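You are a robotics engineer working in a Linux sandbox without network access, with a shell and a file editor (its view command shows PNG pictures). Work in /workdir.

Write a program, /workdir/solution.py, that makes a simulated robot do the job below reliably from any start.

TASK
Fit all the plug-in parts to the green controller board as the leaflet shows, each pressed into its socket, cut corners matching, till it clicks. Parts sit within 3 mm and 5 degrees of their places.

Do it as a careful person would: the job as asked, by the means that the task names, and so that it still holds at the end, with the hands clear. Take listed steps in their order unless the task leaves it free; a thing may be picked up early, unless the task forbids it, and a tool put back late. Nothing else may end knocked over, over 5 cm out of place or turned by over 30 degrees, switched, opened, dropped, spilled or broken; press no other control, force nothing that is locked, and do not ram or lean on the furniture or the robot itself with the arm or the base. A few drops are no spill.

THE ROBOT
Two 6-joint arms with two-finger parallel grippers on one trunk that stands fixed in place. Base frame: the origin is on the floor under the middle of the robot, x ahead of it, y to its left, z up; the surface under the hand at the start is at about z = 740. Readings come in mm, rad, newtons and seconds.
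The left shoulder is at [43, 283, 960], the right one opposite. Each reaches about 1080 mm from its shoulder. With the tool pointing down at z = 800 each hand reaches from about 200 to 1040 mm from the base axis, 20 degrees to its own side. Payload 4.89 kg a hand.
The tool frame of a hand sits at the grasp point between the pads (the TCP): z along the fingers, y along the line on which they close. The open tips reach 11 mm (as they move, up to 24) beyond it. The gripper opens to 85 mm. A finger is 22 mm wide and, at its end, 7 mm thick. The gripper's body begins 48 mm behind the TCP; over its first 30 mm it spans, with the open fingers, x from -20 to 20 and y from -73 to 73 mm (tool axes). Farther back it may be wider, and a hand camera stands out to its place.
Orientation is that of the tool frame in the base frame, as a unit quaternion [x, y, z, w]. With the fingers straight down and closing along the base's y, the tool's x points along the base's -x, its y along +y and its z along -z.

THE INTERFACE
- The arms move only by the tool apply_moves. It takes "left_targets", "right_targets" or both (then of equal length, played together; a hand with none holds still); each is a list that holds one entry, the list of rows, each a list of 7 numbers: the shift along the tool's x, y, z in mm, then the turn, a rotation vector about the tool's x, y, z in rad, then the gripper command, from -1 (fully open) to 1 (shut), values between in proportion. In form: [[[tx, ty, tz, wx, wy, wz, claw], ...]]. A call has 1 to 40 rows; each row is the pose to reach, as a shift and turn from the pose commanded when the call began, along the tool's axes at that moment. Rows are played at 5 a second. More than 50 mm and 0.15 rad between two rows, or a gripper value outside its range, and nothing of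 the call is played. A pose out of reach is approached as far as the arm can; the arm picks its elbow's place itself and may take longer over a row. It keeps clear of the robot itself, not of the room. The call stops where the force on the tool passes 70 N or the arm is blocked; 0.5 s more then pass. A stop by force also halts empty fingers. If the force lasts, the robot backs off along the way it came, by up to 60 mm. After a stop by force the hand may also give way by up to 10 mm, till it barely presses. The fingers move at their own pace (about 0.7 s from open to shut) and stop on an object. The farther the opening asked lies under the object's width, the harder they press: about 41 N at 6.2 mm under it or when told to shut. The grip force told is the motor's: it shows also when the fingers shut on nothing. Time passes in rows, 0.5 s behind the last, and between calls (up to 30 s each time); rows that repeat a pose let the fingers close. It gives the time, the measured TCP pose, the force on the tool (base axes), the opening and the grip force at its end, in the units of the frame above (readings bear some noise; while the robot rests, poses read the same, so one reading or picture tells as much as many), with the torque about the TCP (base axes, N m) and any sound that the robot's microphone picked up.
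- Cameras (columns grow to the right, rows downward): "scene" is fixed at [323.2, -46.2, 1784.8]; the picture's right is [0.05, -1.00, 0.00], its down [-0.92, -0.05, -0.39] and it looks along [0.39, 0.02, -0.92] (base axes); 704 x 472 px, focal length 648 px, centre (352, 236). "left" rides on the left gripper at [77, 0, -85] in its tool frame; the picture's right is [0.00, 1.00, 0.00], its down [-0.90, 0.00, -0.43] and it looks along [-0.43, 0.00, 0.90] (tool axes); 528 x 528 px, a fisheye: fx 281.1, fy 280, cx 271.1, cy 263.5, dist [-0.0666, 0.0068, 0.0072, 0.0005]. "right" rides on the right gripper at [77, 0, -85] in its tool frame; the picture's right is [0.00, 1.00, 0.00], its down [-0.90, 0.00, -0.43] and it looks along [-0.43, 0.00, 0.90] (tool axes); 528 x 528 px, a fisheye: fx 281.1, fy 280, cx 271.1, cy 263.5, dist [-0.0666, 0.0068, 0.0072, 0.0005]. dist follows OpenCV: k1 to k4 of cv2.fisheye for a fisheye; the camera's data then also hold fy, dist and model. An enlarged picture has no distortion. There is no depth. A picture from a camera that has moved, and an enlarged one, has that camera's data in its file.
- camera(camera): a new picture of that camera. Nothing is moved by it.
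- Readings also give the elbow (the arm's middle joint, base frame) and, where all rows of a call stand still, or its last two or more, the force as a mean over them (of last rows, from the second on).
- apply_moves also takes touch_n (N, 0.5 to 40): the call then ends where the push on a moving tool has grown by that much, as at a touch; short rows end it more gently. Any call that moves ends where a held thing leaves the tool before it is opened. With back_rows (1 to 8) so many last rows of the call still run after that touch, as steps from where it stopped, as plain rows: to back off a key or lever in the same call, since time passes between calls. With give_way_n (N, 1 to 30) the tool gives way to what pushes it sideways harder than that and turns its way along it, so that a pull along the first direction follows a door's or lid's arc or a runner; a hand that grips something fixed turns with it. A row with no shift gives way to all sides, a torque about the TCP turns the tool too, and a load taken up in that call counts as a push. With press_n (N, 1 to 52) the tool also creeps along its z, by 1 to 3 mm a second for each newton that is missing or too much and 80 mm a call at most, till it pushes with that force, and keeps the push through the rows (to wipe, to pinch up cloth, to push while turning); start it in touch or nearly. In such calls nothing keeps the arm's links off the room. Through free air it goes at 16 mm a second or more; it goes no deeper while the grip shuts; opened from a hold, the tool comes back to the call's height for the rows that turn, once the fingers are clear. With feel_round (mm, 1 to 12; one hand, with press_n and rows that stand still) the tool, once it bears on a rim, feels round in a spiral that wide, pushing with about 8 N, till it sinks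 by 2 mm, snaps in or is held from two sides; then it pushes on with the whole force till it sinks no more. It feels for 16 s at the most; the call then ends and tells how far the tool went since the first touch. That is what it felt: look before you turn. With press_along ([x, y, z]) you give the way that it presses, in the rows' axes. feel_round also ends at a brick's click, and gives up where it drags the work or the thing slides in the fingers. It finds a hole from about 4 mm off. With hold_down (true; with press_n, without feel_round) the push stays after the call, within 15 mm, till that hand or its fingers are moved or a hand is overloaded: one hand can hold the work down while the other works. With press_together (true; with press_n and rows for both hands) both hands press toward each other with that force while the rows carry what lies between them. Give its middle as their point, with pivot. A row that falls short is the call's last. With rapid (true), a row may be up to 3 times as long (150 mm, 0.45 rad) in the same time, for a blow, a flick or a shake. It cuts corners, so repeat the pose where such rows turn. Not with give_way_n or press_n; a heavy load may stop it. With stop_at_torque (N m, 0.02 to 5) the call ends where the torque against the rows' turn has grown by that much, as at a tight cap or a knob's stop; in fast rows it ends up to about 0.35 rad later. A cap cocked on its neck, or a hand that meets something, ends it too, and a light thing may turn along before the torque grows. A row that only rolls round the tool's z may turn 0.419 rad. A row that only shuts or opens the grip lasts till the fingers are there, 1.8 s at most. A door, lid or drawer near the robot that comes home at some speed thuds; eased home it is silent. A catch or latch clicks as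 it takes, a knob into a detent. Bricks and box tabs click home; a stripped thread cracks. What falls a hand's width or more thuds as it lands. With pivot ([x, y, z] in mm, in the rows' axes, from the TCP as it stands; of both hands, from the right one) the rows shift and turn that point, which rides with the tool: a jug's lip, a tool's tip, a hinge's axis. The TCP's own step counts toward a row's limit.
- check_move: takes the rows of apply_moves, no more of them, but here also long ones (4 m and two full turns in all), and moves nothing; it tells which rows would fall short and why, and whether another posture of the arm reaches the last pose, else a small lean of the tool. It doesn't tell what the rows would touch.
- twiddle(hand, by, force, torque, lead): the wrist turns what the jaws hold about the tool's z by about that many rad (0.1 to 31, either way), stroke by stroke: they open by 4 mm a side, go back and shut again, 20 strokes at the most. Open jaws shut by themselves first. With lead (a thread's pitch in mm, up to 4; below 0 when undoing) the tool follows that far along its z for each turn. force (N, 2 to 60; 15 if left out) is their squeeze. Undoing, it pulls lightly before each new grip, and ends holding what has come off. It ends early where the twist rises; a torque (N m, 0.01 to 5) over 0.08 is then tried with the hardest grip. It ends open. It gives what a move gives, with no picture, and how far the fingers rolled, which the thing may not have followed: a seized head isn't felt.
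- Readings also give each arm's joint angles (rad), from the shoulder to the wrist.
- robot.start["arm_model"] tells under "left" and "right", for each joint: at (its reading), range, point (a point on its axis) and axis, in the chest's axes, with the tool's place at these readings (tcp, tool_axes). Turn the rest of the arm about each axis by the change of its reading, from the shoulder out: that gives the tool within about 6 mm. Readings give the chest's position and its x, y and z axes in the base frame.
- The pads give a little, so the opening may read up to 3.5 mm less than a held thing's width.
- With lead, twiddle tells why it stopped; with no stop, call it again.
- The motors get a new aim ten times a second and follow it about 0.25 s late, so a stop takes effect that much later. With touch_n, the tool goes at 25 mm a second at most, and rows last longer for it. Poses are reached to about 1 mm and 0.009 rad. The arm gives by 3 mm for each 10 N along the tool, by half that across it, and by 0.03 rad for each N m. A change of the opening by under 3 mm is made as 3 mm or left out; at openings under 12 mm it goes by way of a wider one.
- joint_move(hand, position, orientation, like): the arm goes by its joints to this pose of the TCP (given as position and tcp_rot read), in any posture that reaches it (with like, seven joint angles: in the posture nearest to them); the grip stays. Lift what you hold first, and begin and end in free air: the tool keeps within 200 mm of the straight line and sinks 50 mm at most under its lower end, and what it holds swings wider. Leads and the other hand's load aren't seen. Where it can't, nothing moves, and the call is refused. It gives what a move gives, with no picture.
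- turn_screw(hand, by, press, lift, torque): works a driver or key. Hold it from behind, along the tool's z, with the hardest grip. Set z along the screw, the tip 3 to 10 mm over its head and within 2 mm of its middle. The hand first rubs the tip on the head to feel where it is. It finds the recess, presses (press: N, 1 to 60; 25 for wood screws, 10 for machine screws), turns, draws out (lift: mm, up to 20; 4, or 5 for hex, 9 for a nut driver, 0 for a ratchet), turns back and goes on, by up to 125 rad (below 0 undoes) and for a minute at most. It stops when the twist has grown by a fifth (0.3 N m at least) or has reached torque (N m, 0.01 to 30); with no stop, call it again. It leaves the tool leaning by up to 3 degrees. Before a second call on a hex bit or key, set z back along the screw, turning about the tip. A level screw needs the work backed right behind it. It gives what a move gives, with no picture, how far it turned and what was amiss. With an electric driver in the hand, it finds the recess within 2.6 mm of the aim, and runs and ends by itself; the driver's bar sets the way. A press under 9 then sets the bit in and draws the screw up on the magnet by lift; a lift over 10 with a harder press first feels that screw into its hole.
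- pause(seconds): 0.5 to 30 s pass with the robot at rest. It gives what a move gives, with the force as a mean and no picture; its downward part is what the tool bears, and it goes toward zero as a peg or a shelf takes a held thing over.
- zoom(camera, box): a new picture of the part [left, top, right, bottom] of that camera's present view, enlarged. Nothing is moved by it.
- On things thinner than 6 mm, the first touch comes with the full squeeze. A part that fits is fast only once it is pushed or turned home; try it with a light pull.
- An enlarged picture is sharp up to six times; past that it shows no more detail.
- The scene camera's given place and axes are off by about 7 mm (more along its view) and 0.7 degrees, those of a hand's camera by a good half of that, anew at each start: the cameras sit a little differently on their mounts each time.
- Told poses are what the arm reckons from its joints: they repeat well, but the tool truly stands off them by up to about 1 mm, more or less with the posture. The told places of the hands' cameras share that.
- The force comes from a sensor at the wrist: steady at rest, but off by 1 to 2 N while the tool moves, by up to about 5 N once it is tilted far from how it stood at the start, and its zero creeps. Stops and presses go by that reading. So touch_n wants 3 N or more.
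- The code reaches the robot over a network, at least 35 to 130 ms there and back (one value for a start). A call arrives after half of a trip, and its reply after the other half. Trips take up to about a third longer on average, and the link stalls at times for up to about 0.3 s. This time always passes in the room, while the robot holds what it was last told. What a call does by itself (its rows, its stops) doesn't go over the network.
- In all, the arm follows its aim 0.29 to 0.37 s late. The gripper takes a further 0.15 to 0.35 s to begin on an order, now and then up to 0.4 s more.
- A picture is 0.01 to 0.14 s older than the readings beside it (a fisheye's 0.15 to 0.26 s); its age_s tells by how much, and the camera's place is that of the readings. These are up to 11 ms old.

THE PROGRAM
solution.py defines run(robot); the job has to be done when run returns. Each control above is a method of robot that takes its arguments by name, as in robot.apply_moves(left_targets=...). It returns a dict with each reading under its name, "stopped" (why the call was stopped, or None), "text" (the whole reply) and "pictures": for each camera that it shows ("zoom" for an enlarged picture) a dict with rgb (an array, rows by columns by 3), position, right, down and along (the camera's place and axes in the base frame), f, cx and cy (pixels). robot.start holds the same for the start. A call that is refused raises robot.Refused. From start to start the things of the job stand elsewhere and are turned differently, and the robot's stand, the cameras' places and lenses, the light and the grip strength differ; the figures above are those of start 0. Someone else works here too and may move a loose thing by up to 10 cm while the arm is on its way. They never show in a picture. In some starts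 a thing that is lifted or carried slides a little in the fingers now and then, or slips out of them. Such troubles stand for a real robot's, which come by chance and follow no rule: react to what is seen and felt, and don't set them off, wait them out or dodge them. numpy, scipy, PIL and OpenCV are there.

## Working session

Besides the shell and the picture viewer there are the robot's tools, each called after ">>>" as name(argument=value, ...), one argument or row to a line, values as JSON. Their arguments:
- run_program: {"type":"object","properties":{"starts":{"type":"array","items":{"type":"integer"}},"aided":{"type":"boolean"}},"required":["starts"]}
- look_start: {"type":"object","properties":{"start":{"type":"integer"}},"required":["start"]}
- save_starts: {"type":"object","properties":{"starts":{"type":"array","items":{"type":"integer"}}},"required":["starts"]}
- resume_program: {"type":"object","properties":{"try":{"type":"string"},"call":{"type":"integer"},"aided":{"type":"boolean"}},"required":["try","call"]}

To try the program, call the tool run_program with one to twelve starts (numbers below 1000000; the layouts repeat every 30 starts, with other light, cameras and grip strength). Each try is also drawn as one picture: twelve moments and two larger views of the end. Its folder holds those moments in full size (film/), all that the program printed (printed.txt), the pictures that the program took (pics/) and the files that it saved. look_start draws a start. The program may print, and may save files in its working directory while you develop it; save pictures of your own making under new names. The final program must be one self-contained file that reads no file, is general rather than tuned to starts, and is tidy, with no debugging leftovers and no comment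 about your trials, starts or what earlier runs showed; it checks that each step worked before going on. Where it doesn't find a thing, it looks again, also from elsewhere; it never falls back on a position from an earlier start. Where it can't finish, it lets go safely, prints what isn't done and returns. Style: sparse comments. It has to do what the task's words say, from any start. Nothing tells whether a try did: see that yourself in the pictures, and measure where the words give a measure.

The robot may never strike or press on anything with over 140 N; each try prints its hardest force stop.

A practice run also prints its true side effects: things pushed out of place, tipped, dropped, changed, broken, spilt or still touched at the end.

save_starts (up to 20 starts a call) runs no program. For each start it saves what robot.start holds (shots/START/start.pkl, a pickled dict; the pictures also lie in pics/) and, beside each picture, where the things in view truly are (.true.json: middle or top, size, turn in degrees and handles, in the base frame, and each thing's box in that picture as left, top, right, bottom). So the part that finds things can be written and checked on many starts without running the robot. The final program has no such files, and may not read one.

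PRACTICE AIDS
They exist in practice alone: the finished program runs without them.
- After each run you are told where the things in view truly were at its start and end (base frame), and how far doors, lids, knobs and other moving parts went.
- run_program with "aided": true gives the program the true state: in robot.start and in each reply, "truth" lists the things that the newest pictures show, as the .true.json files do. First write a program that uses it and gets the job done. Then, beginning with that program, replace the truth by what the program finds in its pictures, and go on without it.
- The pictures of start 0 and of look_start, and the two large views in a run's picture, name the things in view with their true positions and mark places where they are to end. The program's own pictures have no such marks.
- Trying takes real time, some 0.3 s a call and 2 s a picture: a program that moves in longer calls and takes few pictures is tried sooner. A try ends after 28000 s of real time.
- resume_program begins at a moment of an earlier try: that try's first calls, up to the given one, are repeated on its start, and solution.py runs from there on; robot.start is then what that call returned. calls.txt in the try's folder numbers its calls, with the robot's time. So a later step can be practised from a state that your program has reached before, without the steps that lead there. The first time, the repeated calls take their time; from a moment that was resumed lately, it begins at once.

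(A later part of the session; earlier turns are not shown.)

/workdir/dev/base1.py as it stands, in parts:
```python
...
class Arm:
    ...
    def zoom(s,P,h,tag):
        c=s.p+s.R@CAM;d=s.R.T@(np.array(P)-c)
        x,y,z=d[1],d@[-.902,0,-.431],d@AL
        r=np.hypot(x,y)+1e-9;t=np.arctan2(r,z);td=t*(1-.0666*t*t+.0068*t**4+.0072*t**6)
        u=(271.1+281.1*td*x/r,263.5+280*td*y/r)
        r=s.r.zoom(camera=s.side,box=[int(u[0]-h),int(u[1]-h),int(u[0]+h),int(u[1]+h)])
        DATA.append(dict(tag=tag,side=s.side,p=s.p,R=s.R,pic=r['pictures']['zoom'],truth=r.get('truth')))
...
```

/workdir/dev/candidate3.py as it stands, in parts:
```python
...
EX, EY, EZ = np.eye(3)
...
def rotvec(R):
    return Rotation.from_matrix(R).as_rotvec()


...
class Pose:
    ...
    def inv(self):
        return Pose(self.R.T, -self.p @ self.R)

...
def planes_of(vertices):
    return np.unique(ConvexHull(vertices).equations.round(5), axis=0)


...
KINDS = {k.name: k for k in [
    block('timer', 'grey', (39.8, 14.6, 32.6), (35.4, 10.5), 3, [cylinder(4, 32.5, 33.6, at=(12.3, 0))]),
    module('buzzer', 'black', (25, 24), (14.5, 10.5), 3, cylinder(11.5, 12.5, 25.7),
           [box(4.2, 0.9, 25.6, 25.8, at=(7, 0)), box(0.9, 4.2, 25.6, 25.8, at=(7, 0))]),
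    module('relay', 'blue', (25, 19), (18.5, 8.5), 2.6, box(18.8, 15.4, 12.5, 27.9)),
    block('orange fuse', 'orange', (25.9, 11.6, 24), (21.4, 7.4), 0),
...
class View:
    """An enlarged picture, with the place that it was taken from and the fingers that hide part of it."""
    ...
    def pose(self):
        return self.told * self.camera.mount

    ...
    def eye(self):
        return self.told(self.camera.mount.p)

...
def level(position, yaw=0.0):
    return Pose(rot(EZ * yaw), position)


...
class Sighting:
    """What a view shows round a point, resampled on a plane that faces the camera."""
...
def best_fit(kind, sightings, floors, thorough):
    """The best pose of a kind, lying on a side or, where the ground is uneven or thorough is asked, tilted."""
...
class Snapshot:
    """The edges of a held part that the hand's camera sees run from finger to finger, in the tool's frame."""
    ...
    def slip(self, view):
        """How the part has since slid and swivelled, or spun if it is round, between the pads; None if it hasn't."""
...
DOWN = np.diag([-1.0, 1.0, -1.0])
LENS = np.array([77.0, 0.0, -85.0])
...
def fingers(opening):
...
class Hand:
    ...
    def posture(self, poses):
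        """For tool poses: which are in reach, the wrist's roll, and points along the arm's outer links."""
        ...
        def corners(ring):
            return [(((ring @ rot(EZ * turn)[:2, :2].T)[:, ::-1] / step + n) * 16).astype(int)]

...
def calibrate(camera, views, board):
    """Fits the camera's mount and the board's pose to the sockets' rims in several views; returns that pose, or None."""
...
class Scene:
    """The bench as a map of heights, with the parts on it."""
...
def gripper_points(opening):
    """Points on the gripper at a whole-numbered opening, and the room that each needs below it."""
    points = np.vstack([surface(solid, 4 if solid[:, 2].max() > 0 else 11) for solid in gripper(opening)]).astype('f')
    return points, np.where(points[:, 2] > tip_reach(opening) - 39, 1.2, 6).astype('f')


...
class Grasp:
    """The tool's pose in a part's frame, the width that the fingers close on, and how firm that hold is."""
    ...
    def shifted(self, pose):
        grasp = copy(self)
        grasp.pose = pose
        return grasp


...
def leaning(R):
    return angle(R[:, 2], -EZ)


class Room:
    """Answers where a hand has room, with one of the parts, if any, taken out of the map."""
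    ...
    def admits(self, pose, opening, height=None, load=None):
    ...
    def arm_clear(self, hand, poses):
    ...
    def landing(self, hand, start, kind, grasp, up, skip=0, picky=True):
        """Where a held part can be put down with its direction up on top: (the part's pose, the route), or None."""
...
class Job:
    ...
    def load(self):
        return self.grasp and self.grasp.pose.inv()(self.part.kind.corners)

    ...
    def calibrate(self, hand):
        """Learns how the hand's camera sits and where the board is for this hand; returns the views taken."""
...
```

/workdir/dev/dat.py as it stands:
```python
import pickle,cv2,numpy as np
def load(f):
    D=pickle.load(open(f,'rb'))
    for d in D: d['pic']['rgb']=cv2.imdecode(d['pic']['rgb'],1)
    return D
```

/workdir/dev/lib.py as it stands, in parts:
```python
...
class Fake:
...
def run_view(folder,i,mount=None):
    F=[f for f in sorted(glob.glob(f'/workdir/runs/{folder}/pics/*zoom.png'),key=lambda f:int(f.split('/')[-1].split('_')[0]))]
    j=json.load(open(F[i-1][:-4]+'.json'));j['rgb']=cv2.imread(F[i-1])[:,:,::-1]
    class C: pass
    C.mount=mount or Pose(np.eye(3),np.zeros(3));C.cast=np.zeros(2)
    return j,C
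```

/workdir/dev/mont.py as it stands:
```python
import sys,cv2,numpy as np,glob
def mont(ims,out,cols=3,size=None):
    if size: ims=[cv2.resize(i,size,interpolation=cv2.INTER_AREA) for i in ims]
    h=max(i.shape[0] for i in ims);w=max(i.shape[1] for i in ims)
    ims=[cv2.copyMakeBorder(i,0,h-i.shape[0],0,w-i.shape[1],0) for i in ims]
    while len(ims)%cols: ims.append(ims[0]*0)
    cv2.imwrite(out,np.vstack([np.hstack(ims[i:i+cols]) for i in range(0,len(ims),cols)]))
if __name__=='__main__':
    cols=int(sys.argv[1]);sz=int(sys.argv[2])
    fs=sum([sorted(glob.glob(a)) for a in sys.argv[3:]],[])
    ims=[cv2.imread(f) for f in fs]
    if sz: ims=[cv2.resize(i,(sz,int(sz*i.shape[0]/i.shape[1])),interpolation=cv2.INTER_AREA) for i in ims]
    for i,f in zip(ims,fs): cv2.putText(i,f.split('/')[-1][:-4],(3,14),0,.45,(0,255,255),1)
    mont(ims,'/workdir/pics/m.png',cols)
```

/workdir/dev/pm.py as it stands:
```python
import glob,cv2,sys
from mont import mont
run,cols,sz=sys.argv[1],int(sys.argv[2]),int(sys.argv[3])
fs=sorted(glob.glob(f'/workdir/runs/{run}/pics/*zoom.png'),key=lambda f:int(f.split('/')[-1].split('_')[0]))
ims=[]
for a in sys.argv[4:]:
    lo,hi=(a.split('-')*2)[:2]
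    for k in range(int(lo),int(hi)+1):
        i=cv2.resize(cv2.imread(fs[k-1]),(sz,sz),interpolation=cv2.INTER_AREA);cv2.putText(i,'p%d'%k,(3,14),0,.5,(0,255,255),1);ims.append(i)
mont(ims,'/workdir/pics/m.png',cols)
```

View /workdir/pics/m.png

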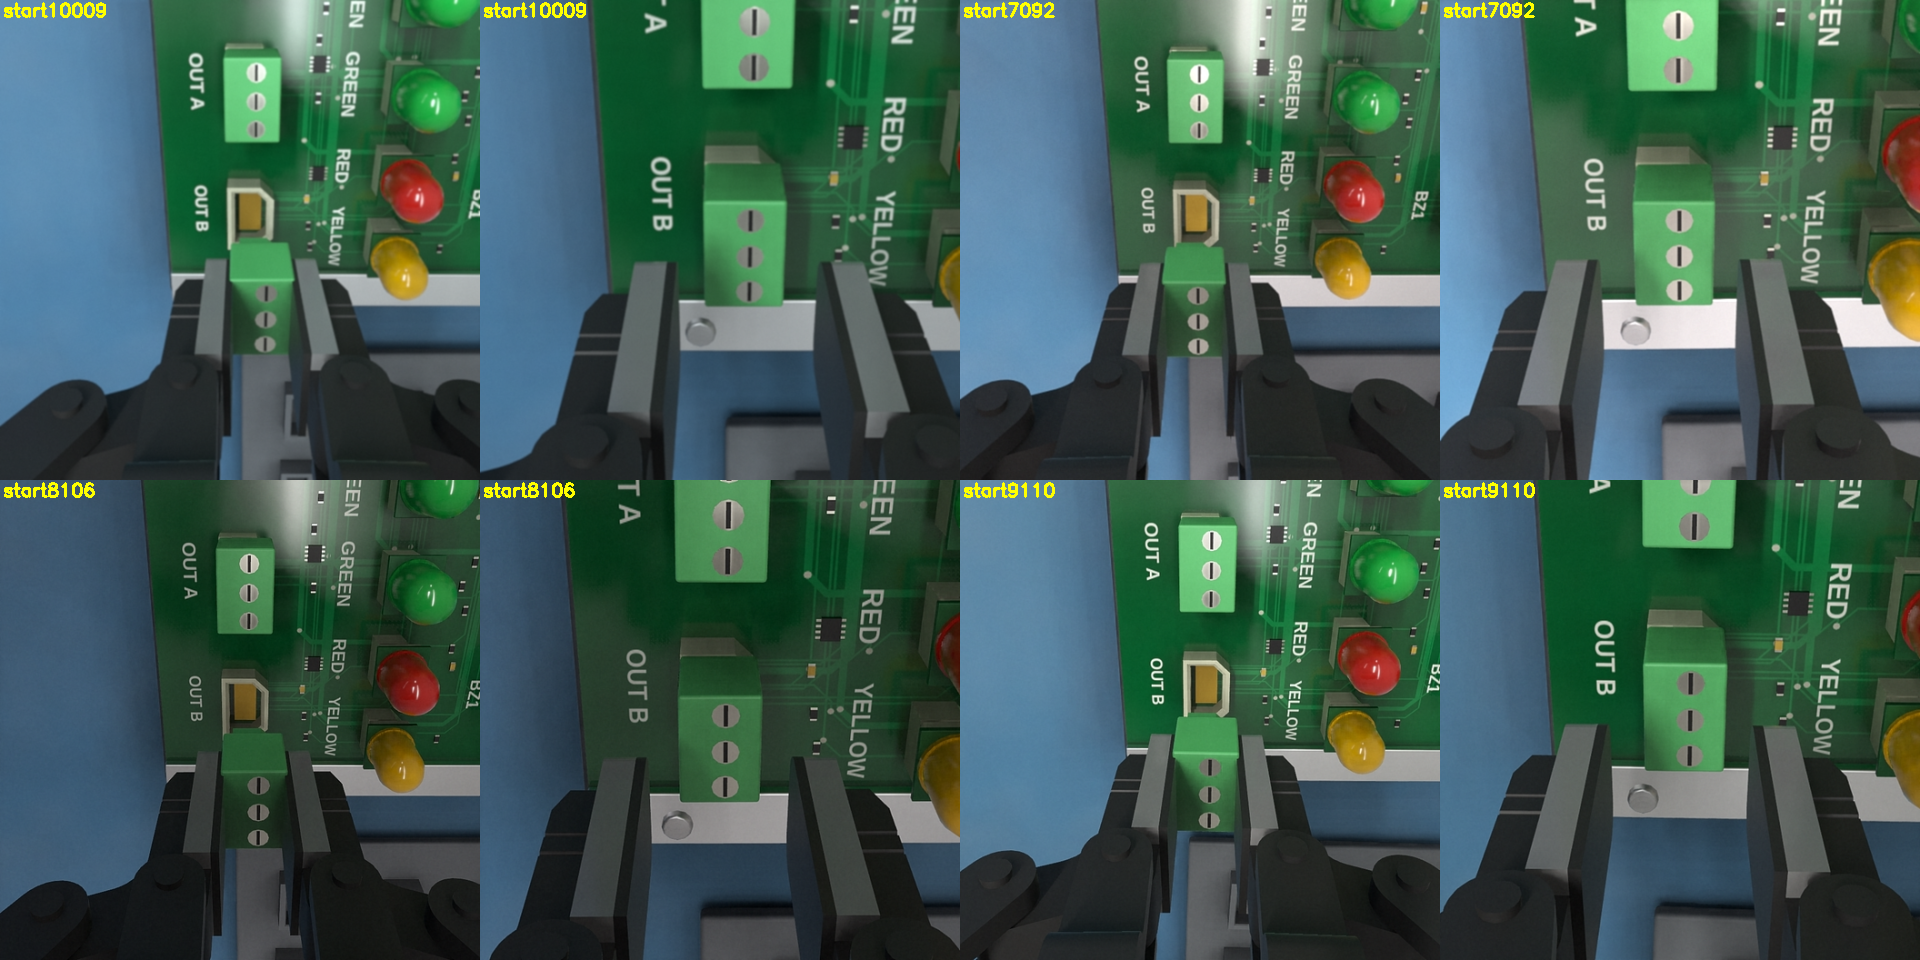

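```bash
cd /workdir && cat > dev/eyes.py <<'E'
import glob,json,sys
import numpy as np
np.set_printoptions(precision=0,suppress=True)
d=sys.argv[1];lo,hi=map(int,sys.argv[2:4])
fs=sorted(glob.glob(f'/workdir/runs/{d}/pics/*zoom.json'),key=lambda f:int(f.split('/')[-1].split('_')[0]))
calls=[l.split() for l in open(f'/workdir/runs/{d}/calls.txt') if 'zoom' in l]
for k in range(lo,hi+1):
    j=json.load(open(fs[k-1]));print('p%d'%k,'#'+calls[k-1][0],calls[k-1][1],np.array(j['position']),np.round(j['along'],2).tolist())
E
python3 dev/eyes.py 055_start9110 84 125; python3 dev/pm.py 055_start9110 8 240 84-123
```

```text
p84 #271 545.0 [693. 241. 877.] [0.44, 0.28, -0.86]
p85 #273 547.6 [693. 240. 916.] [0.44, 0.28, -0.86]
p86 #275 552.9 [484. 115. 831.] [-0.79, -0.46, -0.41]
p87 #282 567.0 [330. 114. 903.] [0.22, -0.38, -0.9]
p88 #286 573.4 [332. 113. 863.] [0.22, -0.38, -0.9]
p89 #289 578.5 [612. -12. 920.] [0.0, -0.44, -0.9]
p90 #290 579.2 [612. -12. 921.] [0.0, -0.44, -0.9]
p91 #299 596.1 [610. -13. 906.] [0.0, -0.44, -0.9]
p92 #303 604.7 [ 430. -446.  892.] [0.27, 0.43, -0.86]
p93 #305 608.3 [ 489. -311.  893.] [-0.43, 0.19, -0.88]
p94 #308 615.4 [ 387. -431.  890.] [0.18, 0.39, -0.9]
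p95 #312 621.6 [ 388. -430.  850.] [0.17, 0.39, -0.9]
p96 #314 624.3 [ 388. -430.  890.] [0.17, 0.39, -0.9]
p97 #316 626.7 [ 344. -142.  890.] [0.37, 0.22, -0.9]
p98 #323 641.4 [350.   3. 832.] [0.44, -0.76, -0.49]
p99 #327 647.6 [351.   3. 792.] [0.43, -0.76, -0.49]
p100 #329 650.2 [351.   3. 832.] [0.43, -0.76, -0.49]
p101 #331 655.1 [ 411. -140.  916.] [-0.0, 0.5, -0.87]
p102 #333 658.2 [ 411. -140.  916.] [-0.0, 0.5, -0.87]
p103 #338 669.1 [ 342.  -30. 1030.] [-0.0, -0.43, -0.9]
p104 #339 669.2 [ 342.  -30. 1030.] [-0.0, -0.43, -0.9]
p105 #340 669.3 [ 342.  -30. 1030.] [-0.0, -0.43, -0.9]
p106 #341 669.4 [ 342.  -30. 1030.] [-0.0, -0.43, -0.9]
p107 #342 669.5 [ 342.  -30. 1030.] [-0.0, -0.43, -0.9]
p108 #344 671.4 [ 441. -114. 1048.] [0.0, -0.43, -0.9]
p109 #345 671.5 [ 441. -114. 1048.] [0.0, -0.43, -0.9]
p110 #346 671.6 [ 441. -114. 1048.] [0.0, -0.43, -0.9]
p111 #347 671.7 [ 441. -114. 1048.] [0.0, -0.43, -0.9]
p112 #348 671.8 [ 441. -114. 1048.] [0.0, -0.43, -0.9]
p113 #350 673.6 [ 342. -198. 1029.] [0.04, -0.37, -0.93]
p114 #351 673.7 [ 342. -198. 1029.] [0.04, -0.37, -0.93]
p115 #352 673.8 [ 342. -198. 1029.] [0.04, -0.37, -0.93]
p116 #353 673.9 [ 342. -198. 1029.] [0.04, -0.37, -0.93]
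p117 #354 674.1 [ 342. -198. 1029.] [0.04, -0.37, -0.93]
p118 #356 677.6 [308. -89. 887.] [0.53, -0.29, -0.8]
p119 #358 681.5 [513. -92. 888.] [-0.52, -0.29, -0.8]
p120 #361 688.0 [334. -89. 900.] [0.43, -0.0, -0.9]
p121 #365 694.4 [334. -90. 859.] [0.43, -0.0, -0.9]
p122 #368 700.7 [562. -53. 916.] [-0.0, 0.43, -0.9]
p123 #369 700.8 [562. -53. 916.] [-0.0, 0.43, -0.9]
p124 #389 737.7 [562. -56. 907.] [0.0, 0.45, -0.89]
p125 #392 744.9 [670. 434. 903.] [-0.0, -0.43, -0.9]
```

View /workdir/pics/m.png

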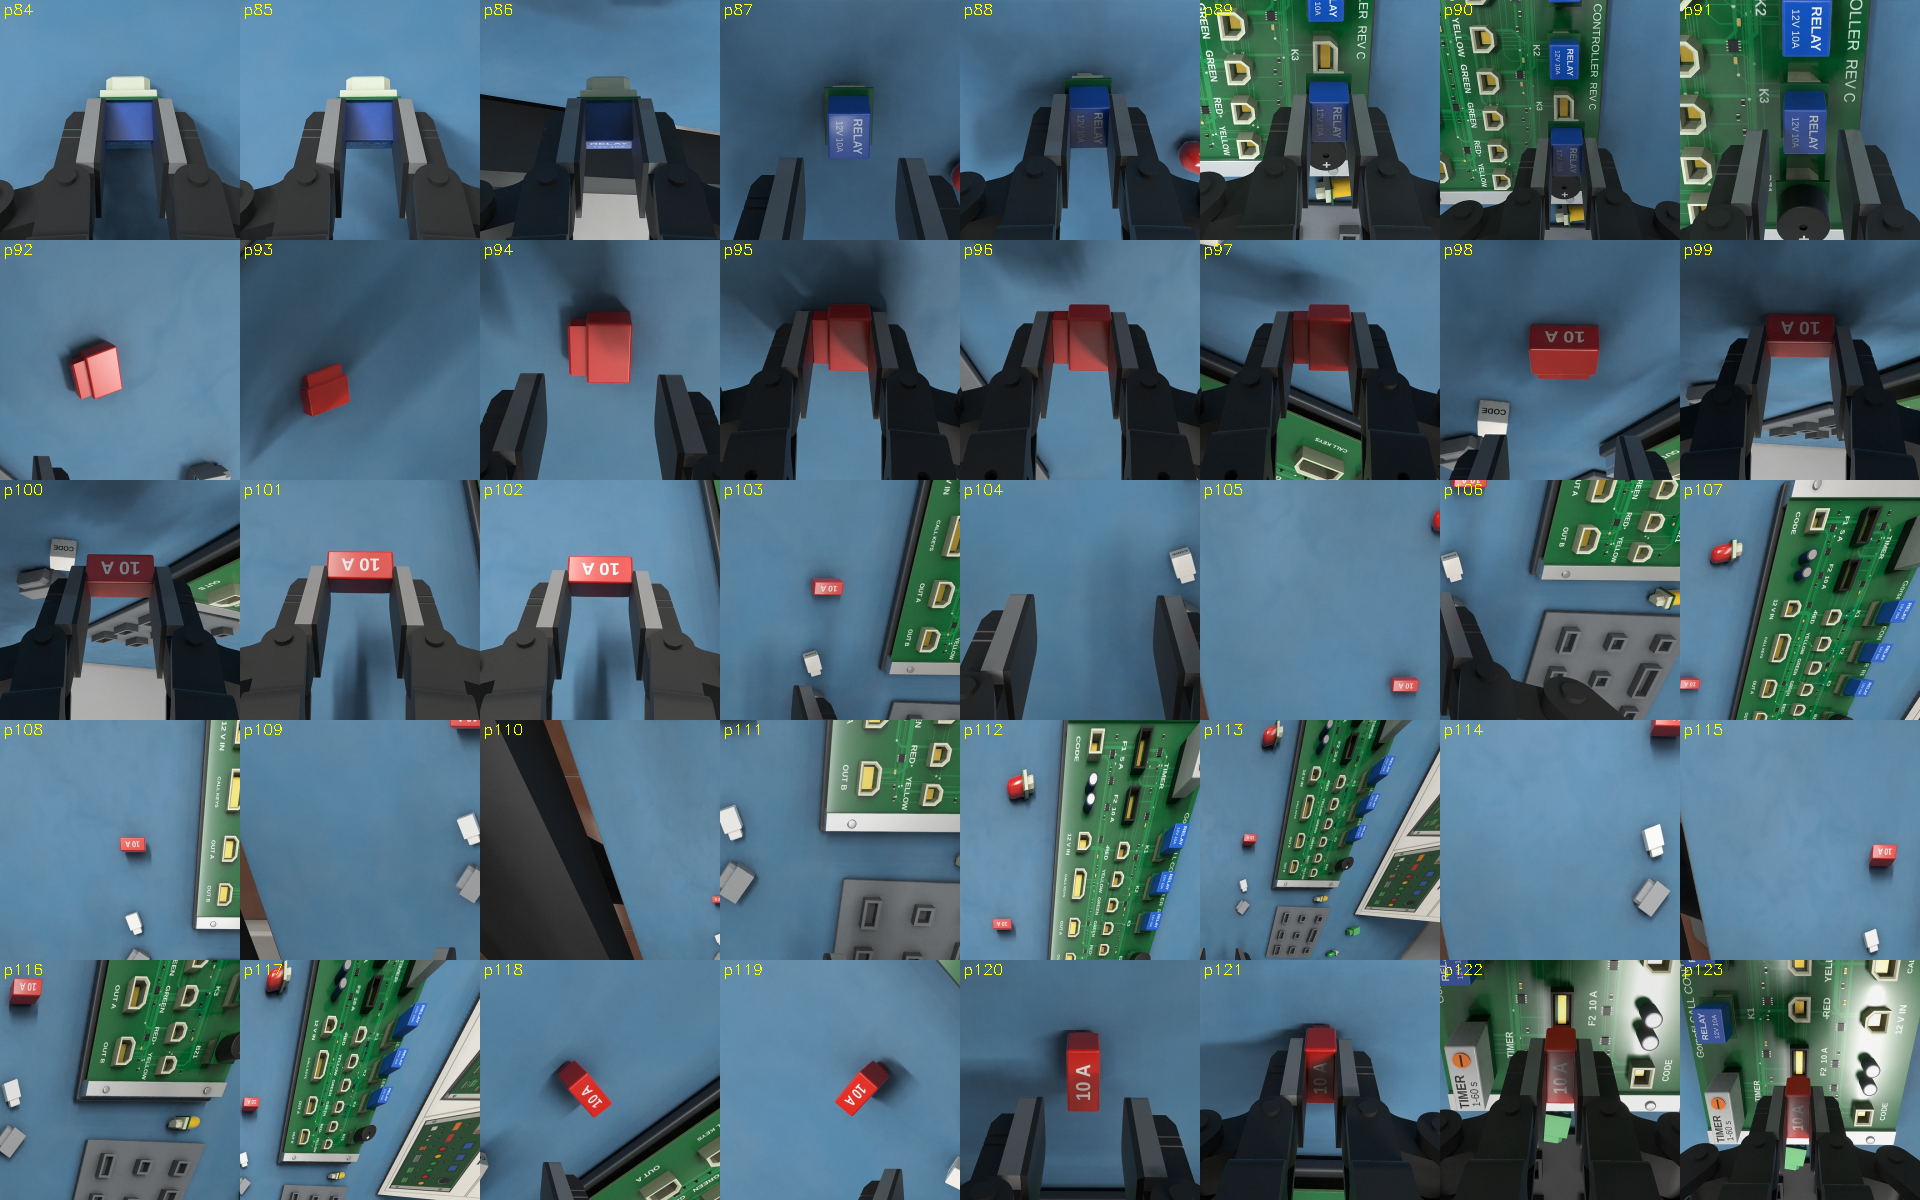

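```bash
cd /workdir && cat dev/lib.py; ls shots | tr '\n' ' ' | head -c 600; echo; cat runs/055_start9110/pics/$(ls runs/055_start9110/pics | grep zoom.json | head -1); sed -n 318,342p runs/055_start9110/calls.txt; ls runs/055_start9110/pics | head
```

```text
import glob,pickle,sys,time
sys.path.insert(0,'/workdir/dev')
for f in sorted(glob.glob('/workdir/src/*.py')): exec(compile(open(f).read(),f,'exec'))
from mont import mont
from dat import load
np.set_printoptions(precision=2,suppress=True,linewidth=170)
class Fake:
    def __init__(s,start): s.start=start
def views_of(D,H):
    for d in D:
        d['v']=View(d['pic'],H[d['side']].camera,[planes_of(Pose(d['R'],d['p'])(s)) for s in fingers(d.get('w',85))])
def dataset(f):
    D=load(f);st=D[0].get('start') or pickle.load(open('/workdir/shots/%s/start.pkl'%f.split('start')[-1].split('/')[0],'rb'))
    H={s:Hand(Fake(st),s) for s in('left','right')};views_of(D,H);return D,H
def tpose(t): return Pose(rot([0,0,rad(t['yaw'])])@rot([rad(t['tilt']),0,0]),t['centre'])
def tkind(t):
    return [k for k in KINDS if all(w in t['name'] for w in k.split())][0]
def ready(f):
    D,H=dataset(f'/workdir/runs/{f}/data.pkl')
    for s,h in H.items():
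        V=[d['v'] for d in D if d['tag']=='board' and d['side']==s]
        sc,b=match_board(V[0],level([620,0,767.5],-np.pi/2),200,[0],2.0)
        h.board,ok=calibrate(h.camera,V,b,.3)
        if not ok: print('cal bad',f,s)
        c=np.vstack([chroma(v.log[::6,::6]).reshape(-1,3) for v in [d['v'] for d in D if d['tag']=='survey' and d['side']==s]])
        k=(c[:,1]-c[:,0]>.3)&(c[:,1]>0);h.camera.cast=np.median(c[k,:2],0)-[-.30,.19]
    T=D[0].get('all') or D[0]['start']['truth']
    return D,H,T
def perr(k,F,T):
    a=[np.degrees(np.linalg.norm(rotvec(F.R.T@T.R@S))) for S in (np.eye(3),HALF_TURN.R)]
    return np.linalg.norm(F.p-T.p).round(1),round(min(a),1),'FLIP' if a[1]<a[0] and k.keyed else ''
def overlay(v,k,F,half=None,size=240):
    im=np.clip(np.exp(v.log)-20,0,255).astype('uint8')[:,:,::-1].copy();u=v.project(F.p);h=half or 32/v.pixel_size(F.p);s=size/2/h
    M=np.array([[s,0,size/2-s*u[0]],[0,s,size/2-s*u[1]]]);im=cv2.warpAffine(im,M,(size,size),flags=cv2.INTER_CUBIC)
    if k is not None:
        for q in (v.project(edges_in(v,k,F)[0])*s+M[:,2]).round().astype(int):
            if 0<=q.min() and q.max()<size: im[q[1],q[0]]=(255,0,255)
    return im
import os,hashlib
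_h=hashlib.md5(open('/workdir/src/b_models.py','rb').read()).hexdigest()[:6];_f=f'/tmp/sights_{_h}.pkl'
if not os.path.exists(_f): pickle.dump({n:sights(k) for n,k in KINDS.items()},open(_f,'wb'))
_S=pickle.load(open(_f,"rb"));_sights=sights;sights=lambda k:_S.get(k.name) or _sights(k)
def scene_of(n):
    P,d,b=pickle.load(open(f'/tmp/scene_start{n}.pkl','rb'));S=Scene.__new__(Scene);S.__dict__.update(d);S.board=Pose(*b);S.parts=[Part(KINDS[k],Pose(R,p)) for k,R,p in P]
    st=pickle.load(open(f'/workdir/shots/{n}/start.pkl','rb'));H=[Hand(Fake(st),s) for s in('left','right')];H[0].other,H[1].other=H[1],H[0]
    return S,H
import json
def run_view(folder,i,mount=None):
    F=[f for f in sorted(glob.glob(f'/workdir/runs/{folder}/pics/*zoom.png'),key=lambda f:int(f.split('/')[-1].split('_')[0]))]
    j=json.load(open(F[i-1][:-4]+'.json'));j['rgb']=cv2.imread(F[i-1])[:,:,::-1]
    class C: pass
    C.mount=mount or Pose(np.eye(3),np.zeros(3));C.cast=np.zeros(2)
    return j,C
0 1 2 3 300 301 302 303 304 305 306 307 308 309 310 311 312 313 314 315 316 317 318 319 320 321 322 323 324 325 326 327 330 331 332 333 334 335 336 337 338 339 340 341 342 343 344 345 346 347 348 349 350 351 352 353 354 355 356 357 360 361 362 363 364 365 366 367 368 369 370 371 372 373 374 375 376 377 378 379 380 381 382 383 384 385 386 387 390 391 392 393 394 395 396 397 398 399 4 400 401 402 403 404 405 406 407 408 409 410 411 412 413 414 415 416 417 420 421 422 423 424 425 426 427 428 429 430 431 432 433 434 435 436 437 438 439 440 441 442 443 444 445 446 447 5 6 7 8 9 
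{"position": [431.9, -330.5, 1163.9], "right": [-0.0012, 1.0, -0.0003], "down": [0.9028, 0.0012, 0.43], "along": [0.43, 0.0003, -0.9028], "f": 369.4, "cx": 445.0, "cy": 499.4, "age_s": 0.198}318 631.6 s apply_moves
319 633.1 s apply_moves
320 635.6 s apply_moves
321 637.6 s apply_moves
322 641.3 s apply_moves
323 641.4 s zoom
324 642.7 s apply_moves
325 646.0 s apply_moves
326 647.5 s apply_moves
327 647.6 s zoom
328 650.1 s apply_moves
329 650.2 s zoom
330 655.0 s apply_moves
331 655.1 s zoom
332 658.0 s apply_moves
333 658.2 s zoom
334 662.5 s apply_moves
335 664.0 s apply_moves
336 666.2 s apply_moves
337 669.0 s apply_moves
338 669.1 s zoom
339 669.2 s zoom
340 669.3 s zoom
341 669.4 s zoom
342 669.5 s zoom
000_left.json
000_left.png
000_right.json
000_right.png
000_scene.json
000_scene.png
006_zoom.json
006_zoom.png
007_zoom.json
007_zoom.png
```

```bash
cd /workdir/dev && export OMP_NUM_THREADS=1 OPENBLAS_NUM_THREADS=1 && cat > t31.py <<'E'
from lib import *
folder='055_start9110'
st=pickle.load(open('/workdir/shots/320/start.pkl','rb'));H={s:Hand(Fake(st),s) for s in('left','right')};H['left'].other,H['right'].other=H['right'],H['left']
def pic(i): return run_view(folder,i)[0]
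j=pic(1);ax=np.array([j['right'],j['down'],j['along']]).T;CA=DOWN.T@ax
def tool_of(j):
    U,_,V=np.linalg.svd(np.array([j['right'],j['down'],j['along']]).T@CA.T);R=U@V
    return Pose(R,j['position']-R@LENS)
def view(i,side,w):
    j=pic(i);t=tool_of(j);return View(j,H[side].camera,[planes_of(t(s)) for s in fingers(w)]),t
V=[view(i,'left' if pic(i)['position'][1]>0 else 'right',85)[0] for i in range(1,25)]
board=level([561.9,-40,767.5],-np.pi/2)
for side,first in(('left',25),('right',29)):
    vs=[view(i,side,85)[0] for i in range(first,first+4)];print(side,[v.eye.round() for v in vs])
order=sys.argv[1:]
for side,lo,hi in (order[0],int(order[1]),int(order[2])),:
    b=calibrate(H[side].camera,[view(i,side,85)[0] for i in range(lo,hi+1)],board);print(b and b.p,H[side].camera.mount.p)
S=Scene(V,board,[],[]);S.taken[:]=0
k=KINDS['red fuse'];h=H['right']
v98,t98=view(98,'right',36);v99,t99=view(99,'right',25)
centre=t99(np.array([0,0,22.0]));print('tool',t99.p,np.degrees(leaning(t99.R)),centre)
sg=[Sighting(v98,centre*[1,1,0]+[0,0,746])];f=best_fit(k,sg,np.array([740.0]),True);print(f.pose.p,f.pose.R[2],f.quality)
held=t99.inv()*f.pose;held.p[1]=0;print('held',held.p,held.R)
snap=Snapshot(k,t99,held,v99)
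g=Grasp(np.eye(3),np.zeros(3),25.9,25.9,10).shifted(held.inv())
room=Room(S)
for i in 100,101,102:
    v,t=view(i,'right',25);slip=snap.slip(v)
    print(i,'tool',t.p,'lean %.0f'%np.degrees(leaning(t.R)),'slip',slip and (slip(held.p)-held.p,np.degrees(rotvec(slip.R))),'roll',h.posture([t])[1],h.roll_limit,'clear',room.arm_clear(h,[t]))
    if slip: held=slip*held;g=g.shifted(held.inv());snap=Snapshot(k,t,held,v)
    load=held(k.corners);print('  lowest load',t(load)[:,2].min()-S.table,'tips',t(gripper_points(26)[0])[:,2].min()-S.table,'passable',room.admits(t,25.9,room.passable,load))
    on_top=g.pose.R@t.R[2]
    for u in [EZ,*sorted(k.rests,key=lambda u:-u@on_top)[:3],on_top]:
        print('  up',u,[bool(room.landing(h,t,k,g,u,0,p)) for p in(True,False)],'tips over foot %.1f'%((gripper_points(36)[0]@(u@g.pose.R)).min()+g.pose.p@u-(k.corners@u).min()))
E
python3 eyes.py 055_start9110 24 33; python3 t31.py right 25 28
```

```text
p24 #47 46.5 [ 645.   80. 1165.] [0.43, -0.0, -0.9]
p25 #52 63.7 [ 468.  -40. 1040.] [0.58, 0.0, -0.81]
p26 #54 67.1 [ 569.  -29. 1056.] [0.04, 0.23, -0.97]
p27 #57 73.5 [ 539.  125. 1005.] [0.14, -0.76, -0.64]
p28 #59 77.2 [ 593.  -38. 1055.] [0.18, -0.0, -0.98]
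p29 #65 104.7 [ 468.  -39. 1040.] [0.57, 0.0, -0.82]
p30 #67 108.1 [ 567.  -28. 1058.] [0.05, 0.23, -0.97]
p31 #70 114.6 [ 537.  125. 1004.] [0.13, -0.77, -0.63]
p32 #72 118.2 [ 590.  -38. 1057.] [0.19, 0.01, -0.98]
p33 #75 155.1 [490. 288. 888.] [-0.24, -0.47, -0.85]
left [array([ 468.,  -40., 1040.]), array([ 569.,  -29., 1056.]), array([ 539.,  125., 1005.]), array([ 593.,  -38., 1055.])]
right [array([ 468.,  -39., 1040.]), array([ 567.,  -28., 1058.]), array([ 537.,  125., 1004.]), array([ 590.,  -38., 1057.])]
[563.5  -40.19 767.48] [-1.83  1.07 -0.85]
tool [406.45 -94.14 767.35] 35.31606219212003 [ 412.68 -105.23  749.4 ]
[ 409.35 -104.08  745.91] [-0.01  1.   -0.  ] 1.1808735805453456
held [ 4.18  0.   23.33] [[ 0.01 -0.58  0.82]
 [-1.   -0.01 -0.  ]
 [ 0.01 -0.82 -0.58]]
100 tool [406.34 -94.24 806.64] lean 35 slip None roll [-1.87] 2.97433 clear True
  lowest load 39.2818454759298 tips 41.04047259630386 passable True
  up [0. 0. 1.] [False, False] tips over foot -0.0
  up [-0.  1. -0.] [True, True] tips over foot 2.1
  up [-1. -0. -0.] [False, False] tips over foot -59.5
  up [-0. -0. -1.] [False, False] tips over foot -150.7
  up [-0.01  1.   -0.  ] [True, True] tips over foot 2.5
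101 tool [ 411.   -113.85  804.36] lean 55 slip (array([ 1.63,  0.  , -1.16]), array([ 0., -3.,  0.])) roll [-1.43] 2.97433 clear True
  lowest load 44.35995342182969 tips 41.89824380067921 passable True
  up [0. 0. 1.] [False, False] tips over foot -2.5
  up [0. 0. 1.] [False, False] tips over foot -2.5
  up [-0.  1. -0.] [True, True] tips over foot 2.4
  up [-1. -0. -0.] [False, False] tips over foot -59.4
  up [-0.    0.04  1.  ] [False, False] tips over foot -2.0
102 tool [ 411.08 -113.87  804.36] lean 55 slip None roll [-1.43] 2.97433 clear True
  lowest load 44.35482220512006 tips 41.88958845605521 passable True
  up [0. 0. 1.] [False, False] tips over foot -2.5
  up [0. 0. 1.] [False, False] tips over foot -2.5
  up [-0.  1. -0.] [True, True] tips over foot 2.4
  up [-1. -0. -0.] [False, False] tips over foot -59.4
  up [-0.    0.04  1.  ] [False, False] tips over foot -2.0
```

```bash
cd /workdir && python3 dev/eyes.py 055_start7092 50 73; python3 dev/pm.py 055_start7092 8 240 50-73; cp pics/m.png pics/m1.png; n=$(ls runs/054_start4061/pics | grep -c zoom.json); echo $n; python3 dev/eyes.py 054_start4061 $((n-47)) $((n-16)); python3 dev/pm.py 054_start4061 8 240 $((n-47))-$((n-16))
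```

```text
p50 #157 318.5 [655.  73. 920.] [0.03, -0.42, -0.91]
p51 #159 320.2 [681. 127. 898.] [-0.11, -0.5, -0.86]
p52 #161 322.2 [535. 116. 900.] [0.13, -0.48, -0.87]
p53 #164 328.1 [605. 142. 903.] [0.04, -0.32, -0.95]
p54 #168 334.6 [606. 143. 864.] [0.04, -0.32, -0.95]
p55 #170 337.4 [605. 143. 904.] [0.04, -0.32, -0.95]
p56 #172 339.7 [416.  56. 888.] [-0.0, -0.48, -0.88]
p57 #177 347.2 [415.  56. 887.] [0.01, -0.48, -0.87]
p58 #179 349.1 [412.  15. 889.] [-0.0, -0.48, -0.88]
p59 #185 359.9 [485. -24. 896.] [-0.12, -0.49, -0.86]
p60 #187 361.9 [339. -23. 895.] [0.12, -0.49, -0.86]
p61 #190 366.5 [ 412. -112.  920.] [-0.0, 0.44, -0.9]
p62 #194 373.1 [ 412. -112.  880.] [-0.01, 0.44, -0.9]
p63 #196 375.8 [ 412. -112.  920.] [-0.01, 0.44, -0.9]
p64 #198 381.2 [412.  71. 822.] [-0.0, -0.94, -0.33]
p65 #204 393.2 [515. -64. 890.] [-0.53, -0.29, -0.8]
p66 #206 397.2 [310. -63. 889.] [0.52, -0.29, -0.8]
p67 #209 401.7 [335. -63. 904.] [0.43, 0.0, -0.9]
p68 #213 408.2 [335. -63. 864.] [0.43, 0.0, -0.9]
p69 #216 414.7 [659.  18. 921.] [0.01, -0.43, -0.9]
p70 #217 414.8 [659.  18. 921.] [0.01, -0.43, -0.9]
p71 #227 440.6 [656.  14. 918.] [0.02, -0.4, -0.92]
p72 #231 449.4 [532. 136. 895.] [0.16, 0.4, -0.9]
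p73 #233 452.1 [482. 274. 896.] [0.38, -0.17, -0.91]
333
p286 #911 1633.2 [ 342. -163. 1030.] [0.32, -0.28, -0.91]
p287 #912 1633.3 [ 342. -163. 1030.] [0.32, -0.28, -0.91]
p288 #913 1633.4 [ 342. -163. 1030.] [0.32, -0.28, -0.91]
p289 #914 1633.5 [ 342. -163. 1030.] [0.32, -0.28, -0.91]
p290 #915 1633.7 [ 342. -163. 1030.] [0.32, -0.28, -0.91]
p291 #917 1637.1 [442.  -2. 893.] [0.25, -0.43, -0.87]
p292 #919 1638.9 [ 334. -102.  893.] [0.43, -0.27, -0.86]
p293 #923 1648.0 [ 504. -178.  824.] [-0.61, 0.67, -0.42]
p294 #927 1654.4 [ 503. -179.  783.] [-0.61, 0.68, -0.42]
p295 #929 1657.1 [ 503. -180.  823.] [-0.61, 0.68, -0.42]
p296 #931 1660.8 [387. -14. 921.] [0.29, -0.29, -0.91]
p297 #937 1672.9 [484.  32. 888.] [-0.57, -0.17, -0.8]
p298 #939 1676.7 [ 339. -111.  888.] [0.16, 0.58, -0.8]
p299 #942 1680.5 [357. -93. 900.] [0.31, 0.3, -0.9]
p300 #946 1686.9 [357. -94. 859.] [0.31, 0.31, -0.9]
p301 #949 1694.3 [514. 193. 917.] [-0.0, -0.43, -0.9]
p302 #950 1694.4 [514. 193. 917.] [-0.0, -0.43, -0.9]
p303 #958 1708.1 [512. 192. 909.] [0.0, -0.43, -0.9]
p304 #961 1715.8 [618. 132. 893.] [0.53, -0.05, -0.85]
p305 #963 1719.4 [706.  16. 895.] [-0.01, 0.53, -0.85]
p306 #966 1726.2 [635.  54. 891.] [0.35, 0.26, -0.9]
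p307 #970 1732.4 [635.  54. 851.] [0.35, 0.26, -0.9]
p308 #972 1735.0 [635.  54. 890.] [0.35, 0.26, -0.9]
p309 #974 1738.9 [357.  45. 891.] [0.31, 0.3, -0.9]
p310 #981 1751.7 [428. 113. 920.] [-0.24, -0.23, -0.94]
p311 #985 1757.9 [429. 116. 880.] [-0.24, -0.25, -0.94]
p312 #987 1760.6 [429. 116. 920.] [-0.24, -0.25, -0.94]
p313 #989 1764.2 [318.   5. 813.] [0.67, 0.66, -0.34]
p314 #996 1778.5 [468.  45. 899.] [-0.31, 0.3, -0.9]
p315 #1000 1784.9 [468.  44. 859.] [-0.31, 0.31, -0.9]
p316 #1004 1795.8 [516.  32. 917.] [-0.0, -0.44, -0.9]
p317 #1005 1795.9 [516.  32. 917.] [-0.0, -0.44, -0.9]
```

View /workdir/pics/m1.png

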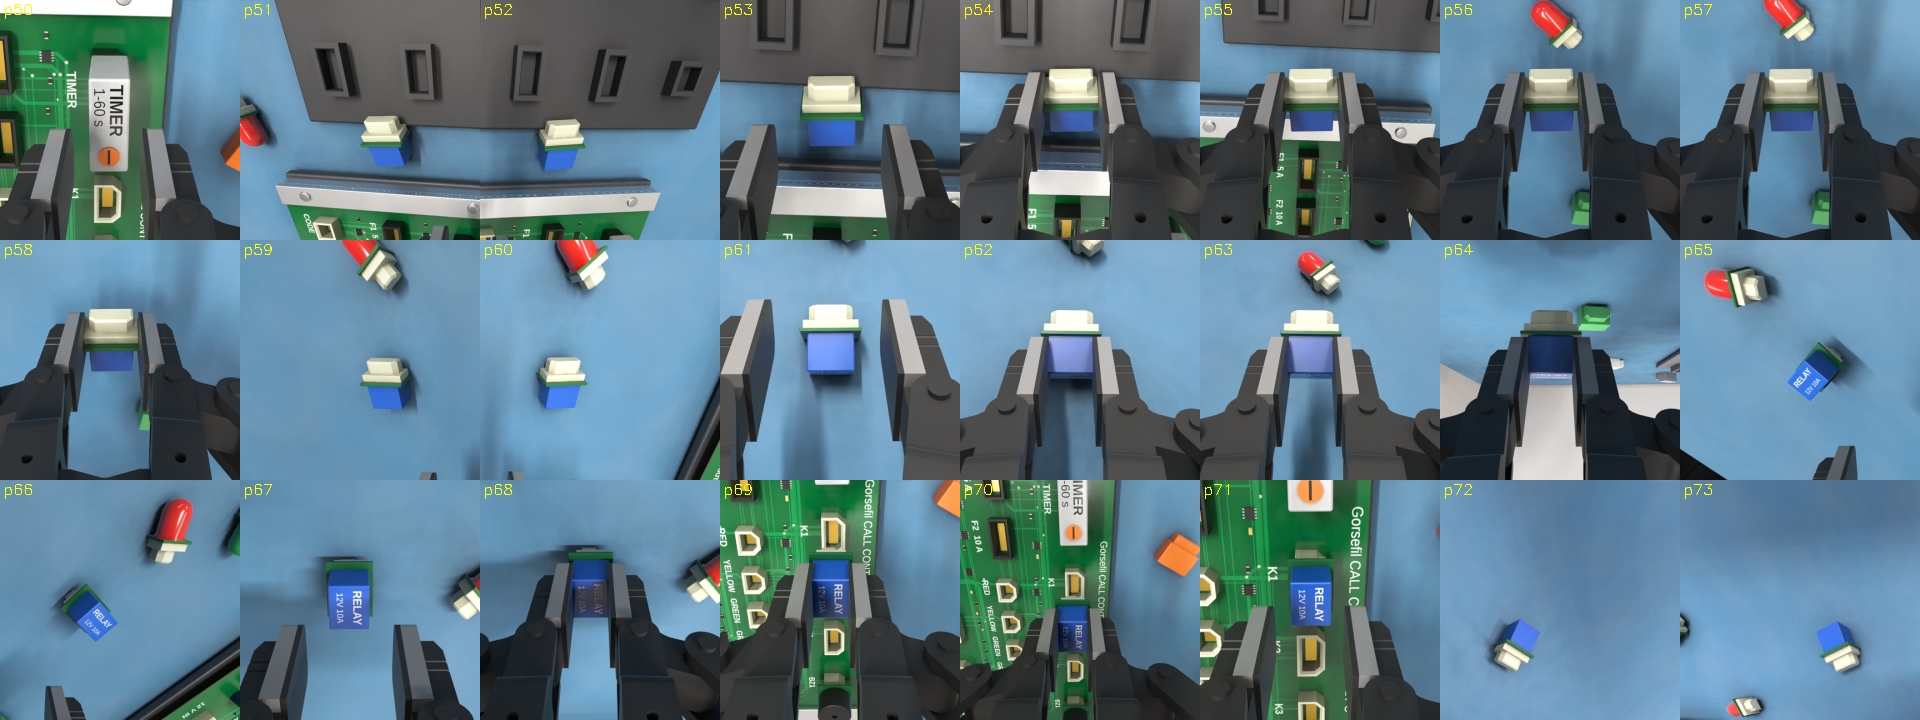

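View /workdir/pics/m.png

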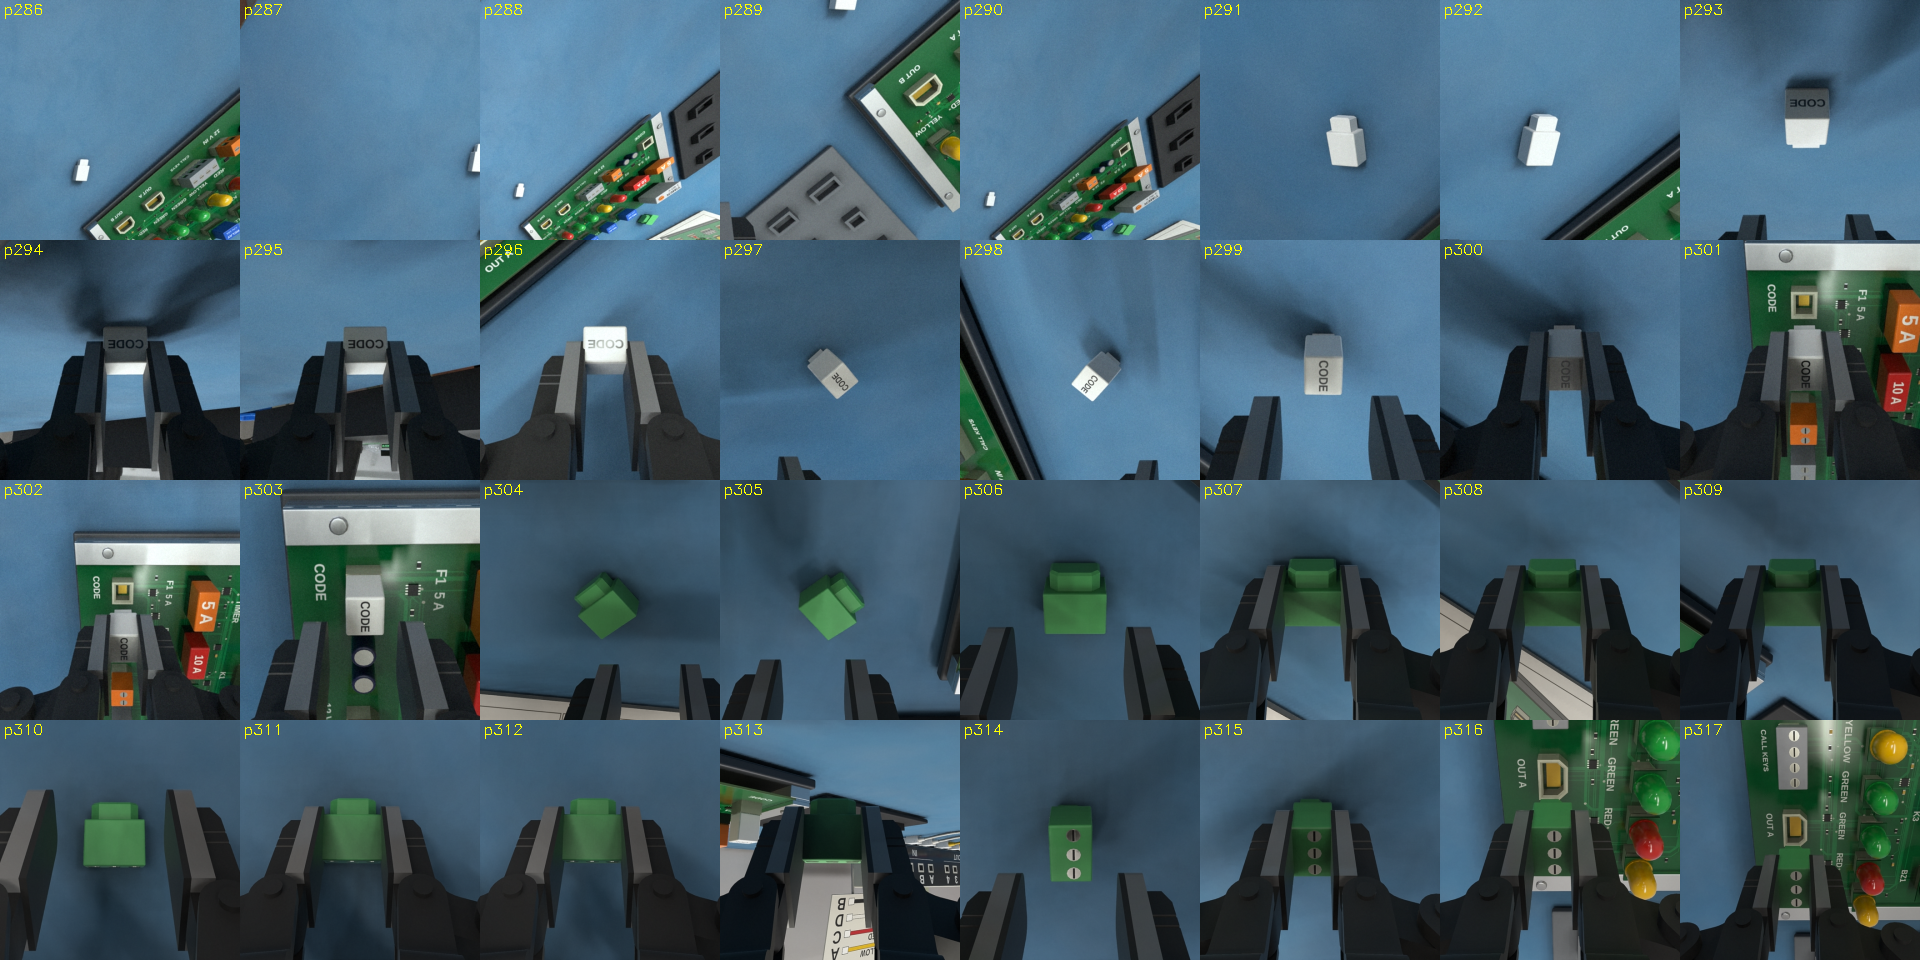

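```bash
cd /workdir && python3 dev/eyes.py 054_start4061 264 279; python3 dev/pm.py 054_start4061 6 320 264-281; sed -n 878,900p runs/054_start4061/calls.txt | tr '\n' ';'
```

```text
p264 #856 1555.3 [ 313. -145.  887.] [0.58, -0.15, -0.8]
p265 #859 1560.3 [ 337. -137.  900.] [0.42, 0.1, -0.9]
p266 #863 1566.5 [ 337. -139.  859.] [0.43, 0.11, -0.9]
p267 #866 1573.1 [514. 121. 917.] [0.0, -0.43, -0.9]
p268 #867 1573.2 [514. 121. 917.] [0.0, -0.43, -0.9]
p269 #878 1597.7 [512. 120. 910.] [0.01, -0.43, -0.9]
p270 #880 1600.8 [ 467. -229.  894.] [-0.02, -0.53, -0.85]
p271 #882 1603.5 [ 374. -340.  893.] [0.43, -0.25, -0.87]
p272 #885 1608.2 [ 395. -265.  891.] [0.33, -0.27, -0.9]
p273 #889 1614.5 [ 395. -265.  851.] [0.33, -0.27, -0.91]
p274 #891 1617.1 [ 394. -265.  891.] [0.33, -0.27, -0.91]
p275 #893 1619.6 [358. -25. 889.] [0.3, -0.3, -0.9]
p276 #899 1628.6 [ 341.    3. 1029.] [0.31, -0.3, -0.9]
p277 #900 1628.7 [ 341.    3. 1029.] [0.31, -0.3, -0.9]
p278 #901 1628.8 [ 341.    3. 1029.] [0.31, -0.3, -0.9]
p279 #902 1628.9 [ 341.    3. 1029.] [0.31, -0.3, -0.9]
878 1597.7 s zoom;879 1600.7 s apply_moves;880 1600.8 s zoom;881 1603.3 s apply_moves;882 1603.5 s zoom;883 1606.6 s apply_moves;884 1608.1 s apply_moves;885 1608.2 s zoom;886 1609.6 s apply_moves;887 1612.8 s apply_moves;888 1614.3 s apply_moves;889 1614.5 s zoom;890 1617.0 s apply_moves;891 1617.1 s zoom;892 1619.5 s apply_moves;893 1619.6 s zoom;894 1620.9 s apply_moves;895 1623.1 s apply_moves;896 1625.4 s apply_moves;897 1626.5 s apply_moves;898 1628.5 s apply_moves;899 1628.6 s zoom;900 1628.7 s zoom;
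```

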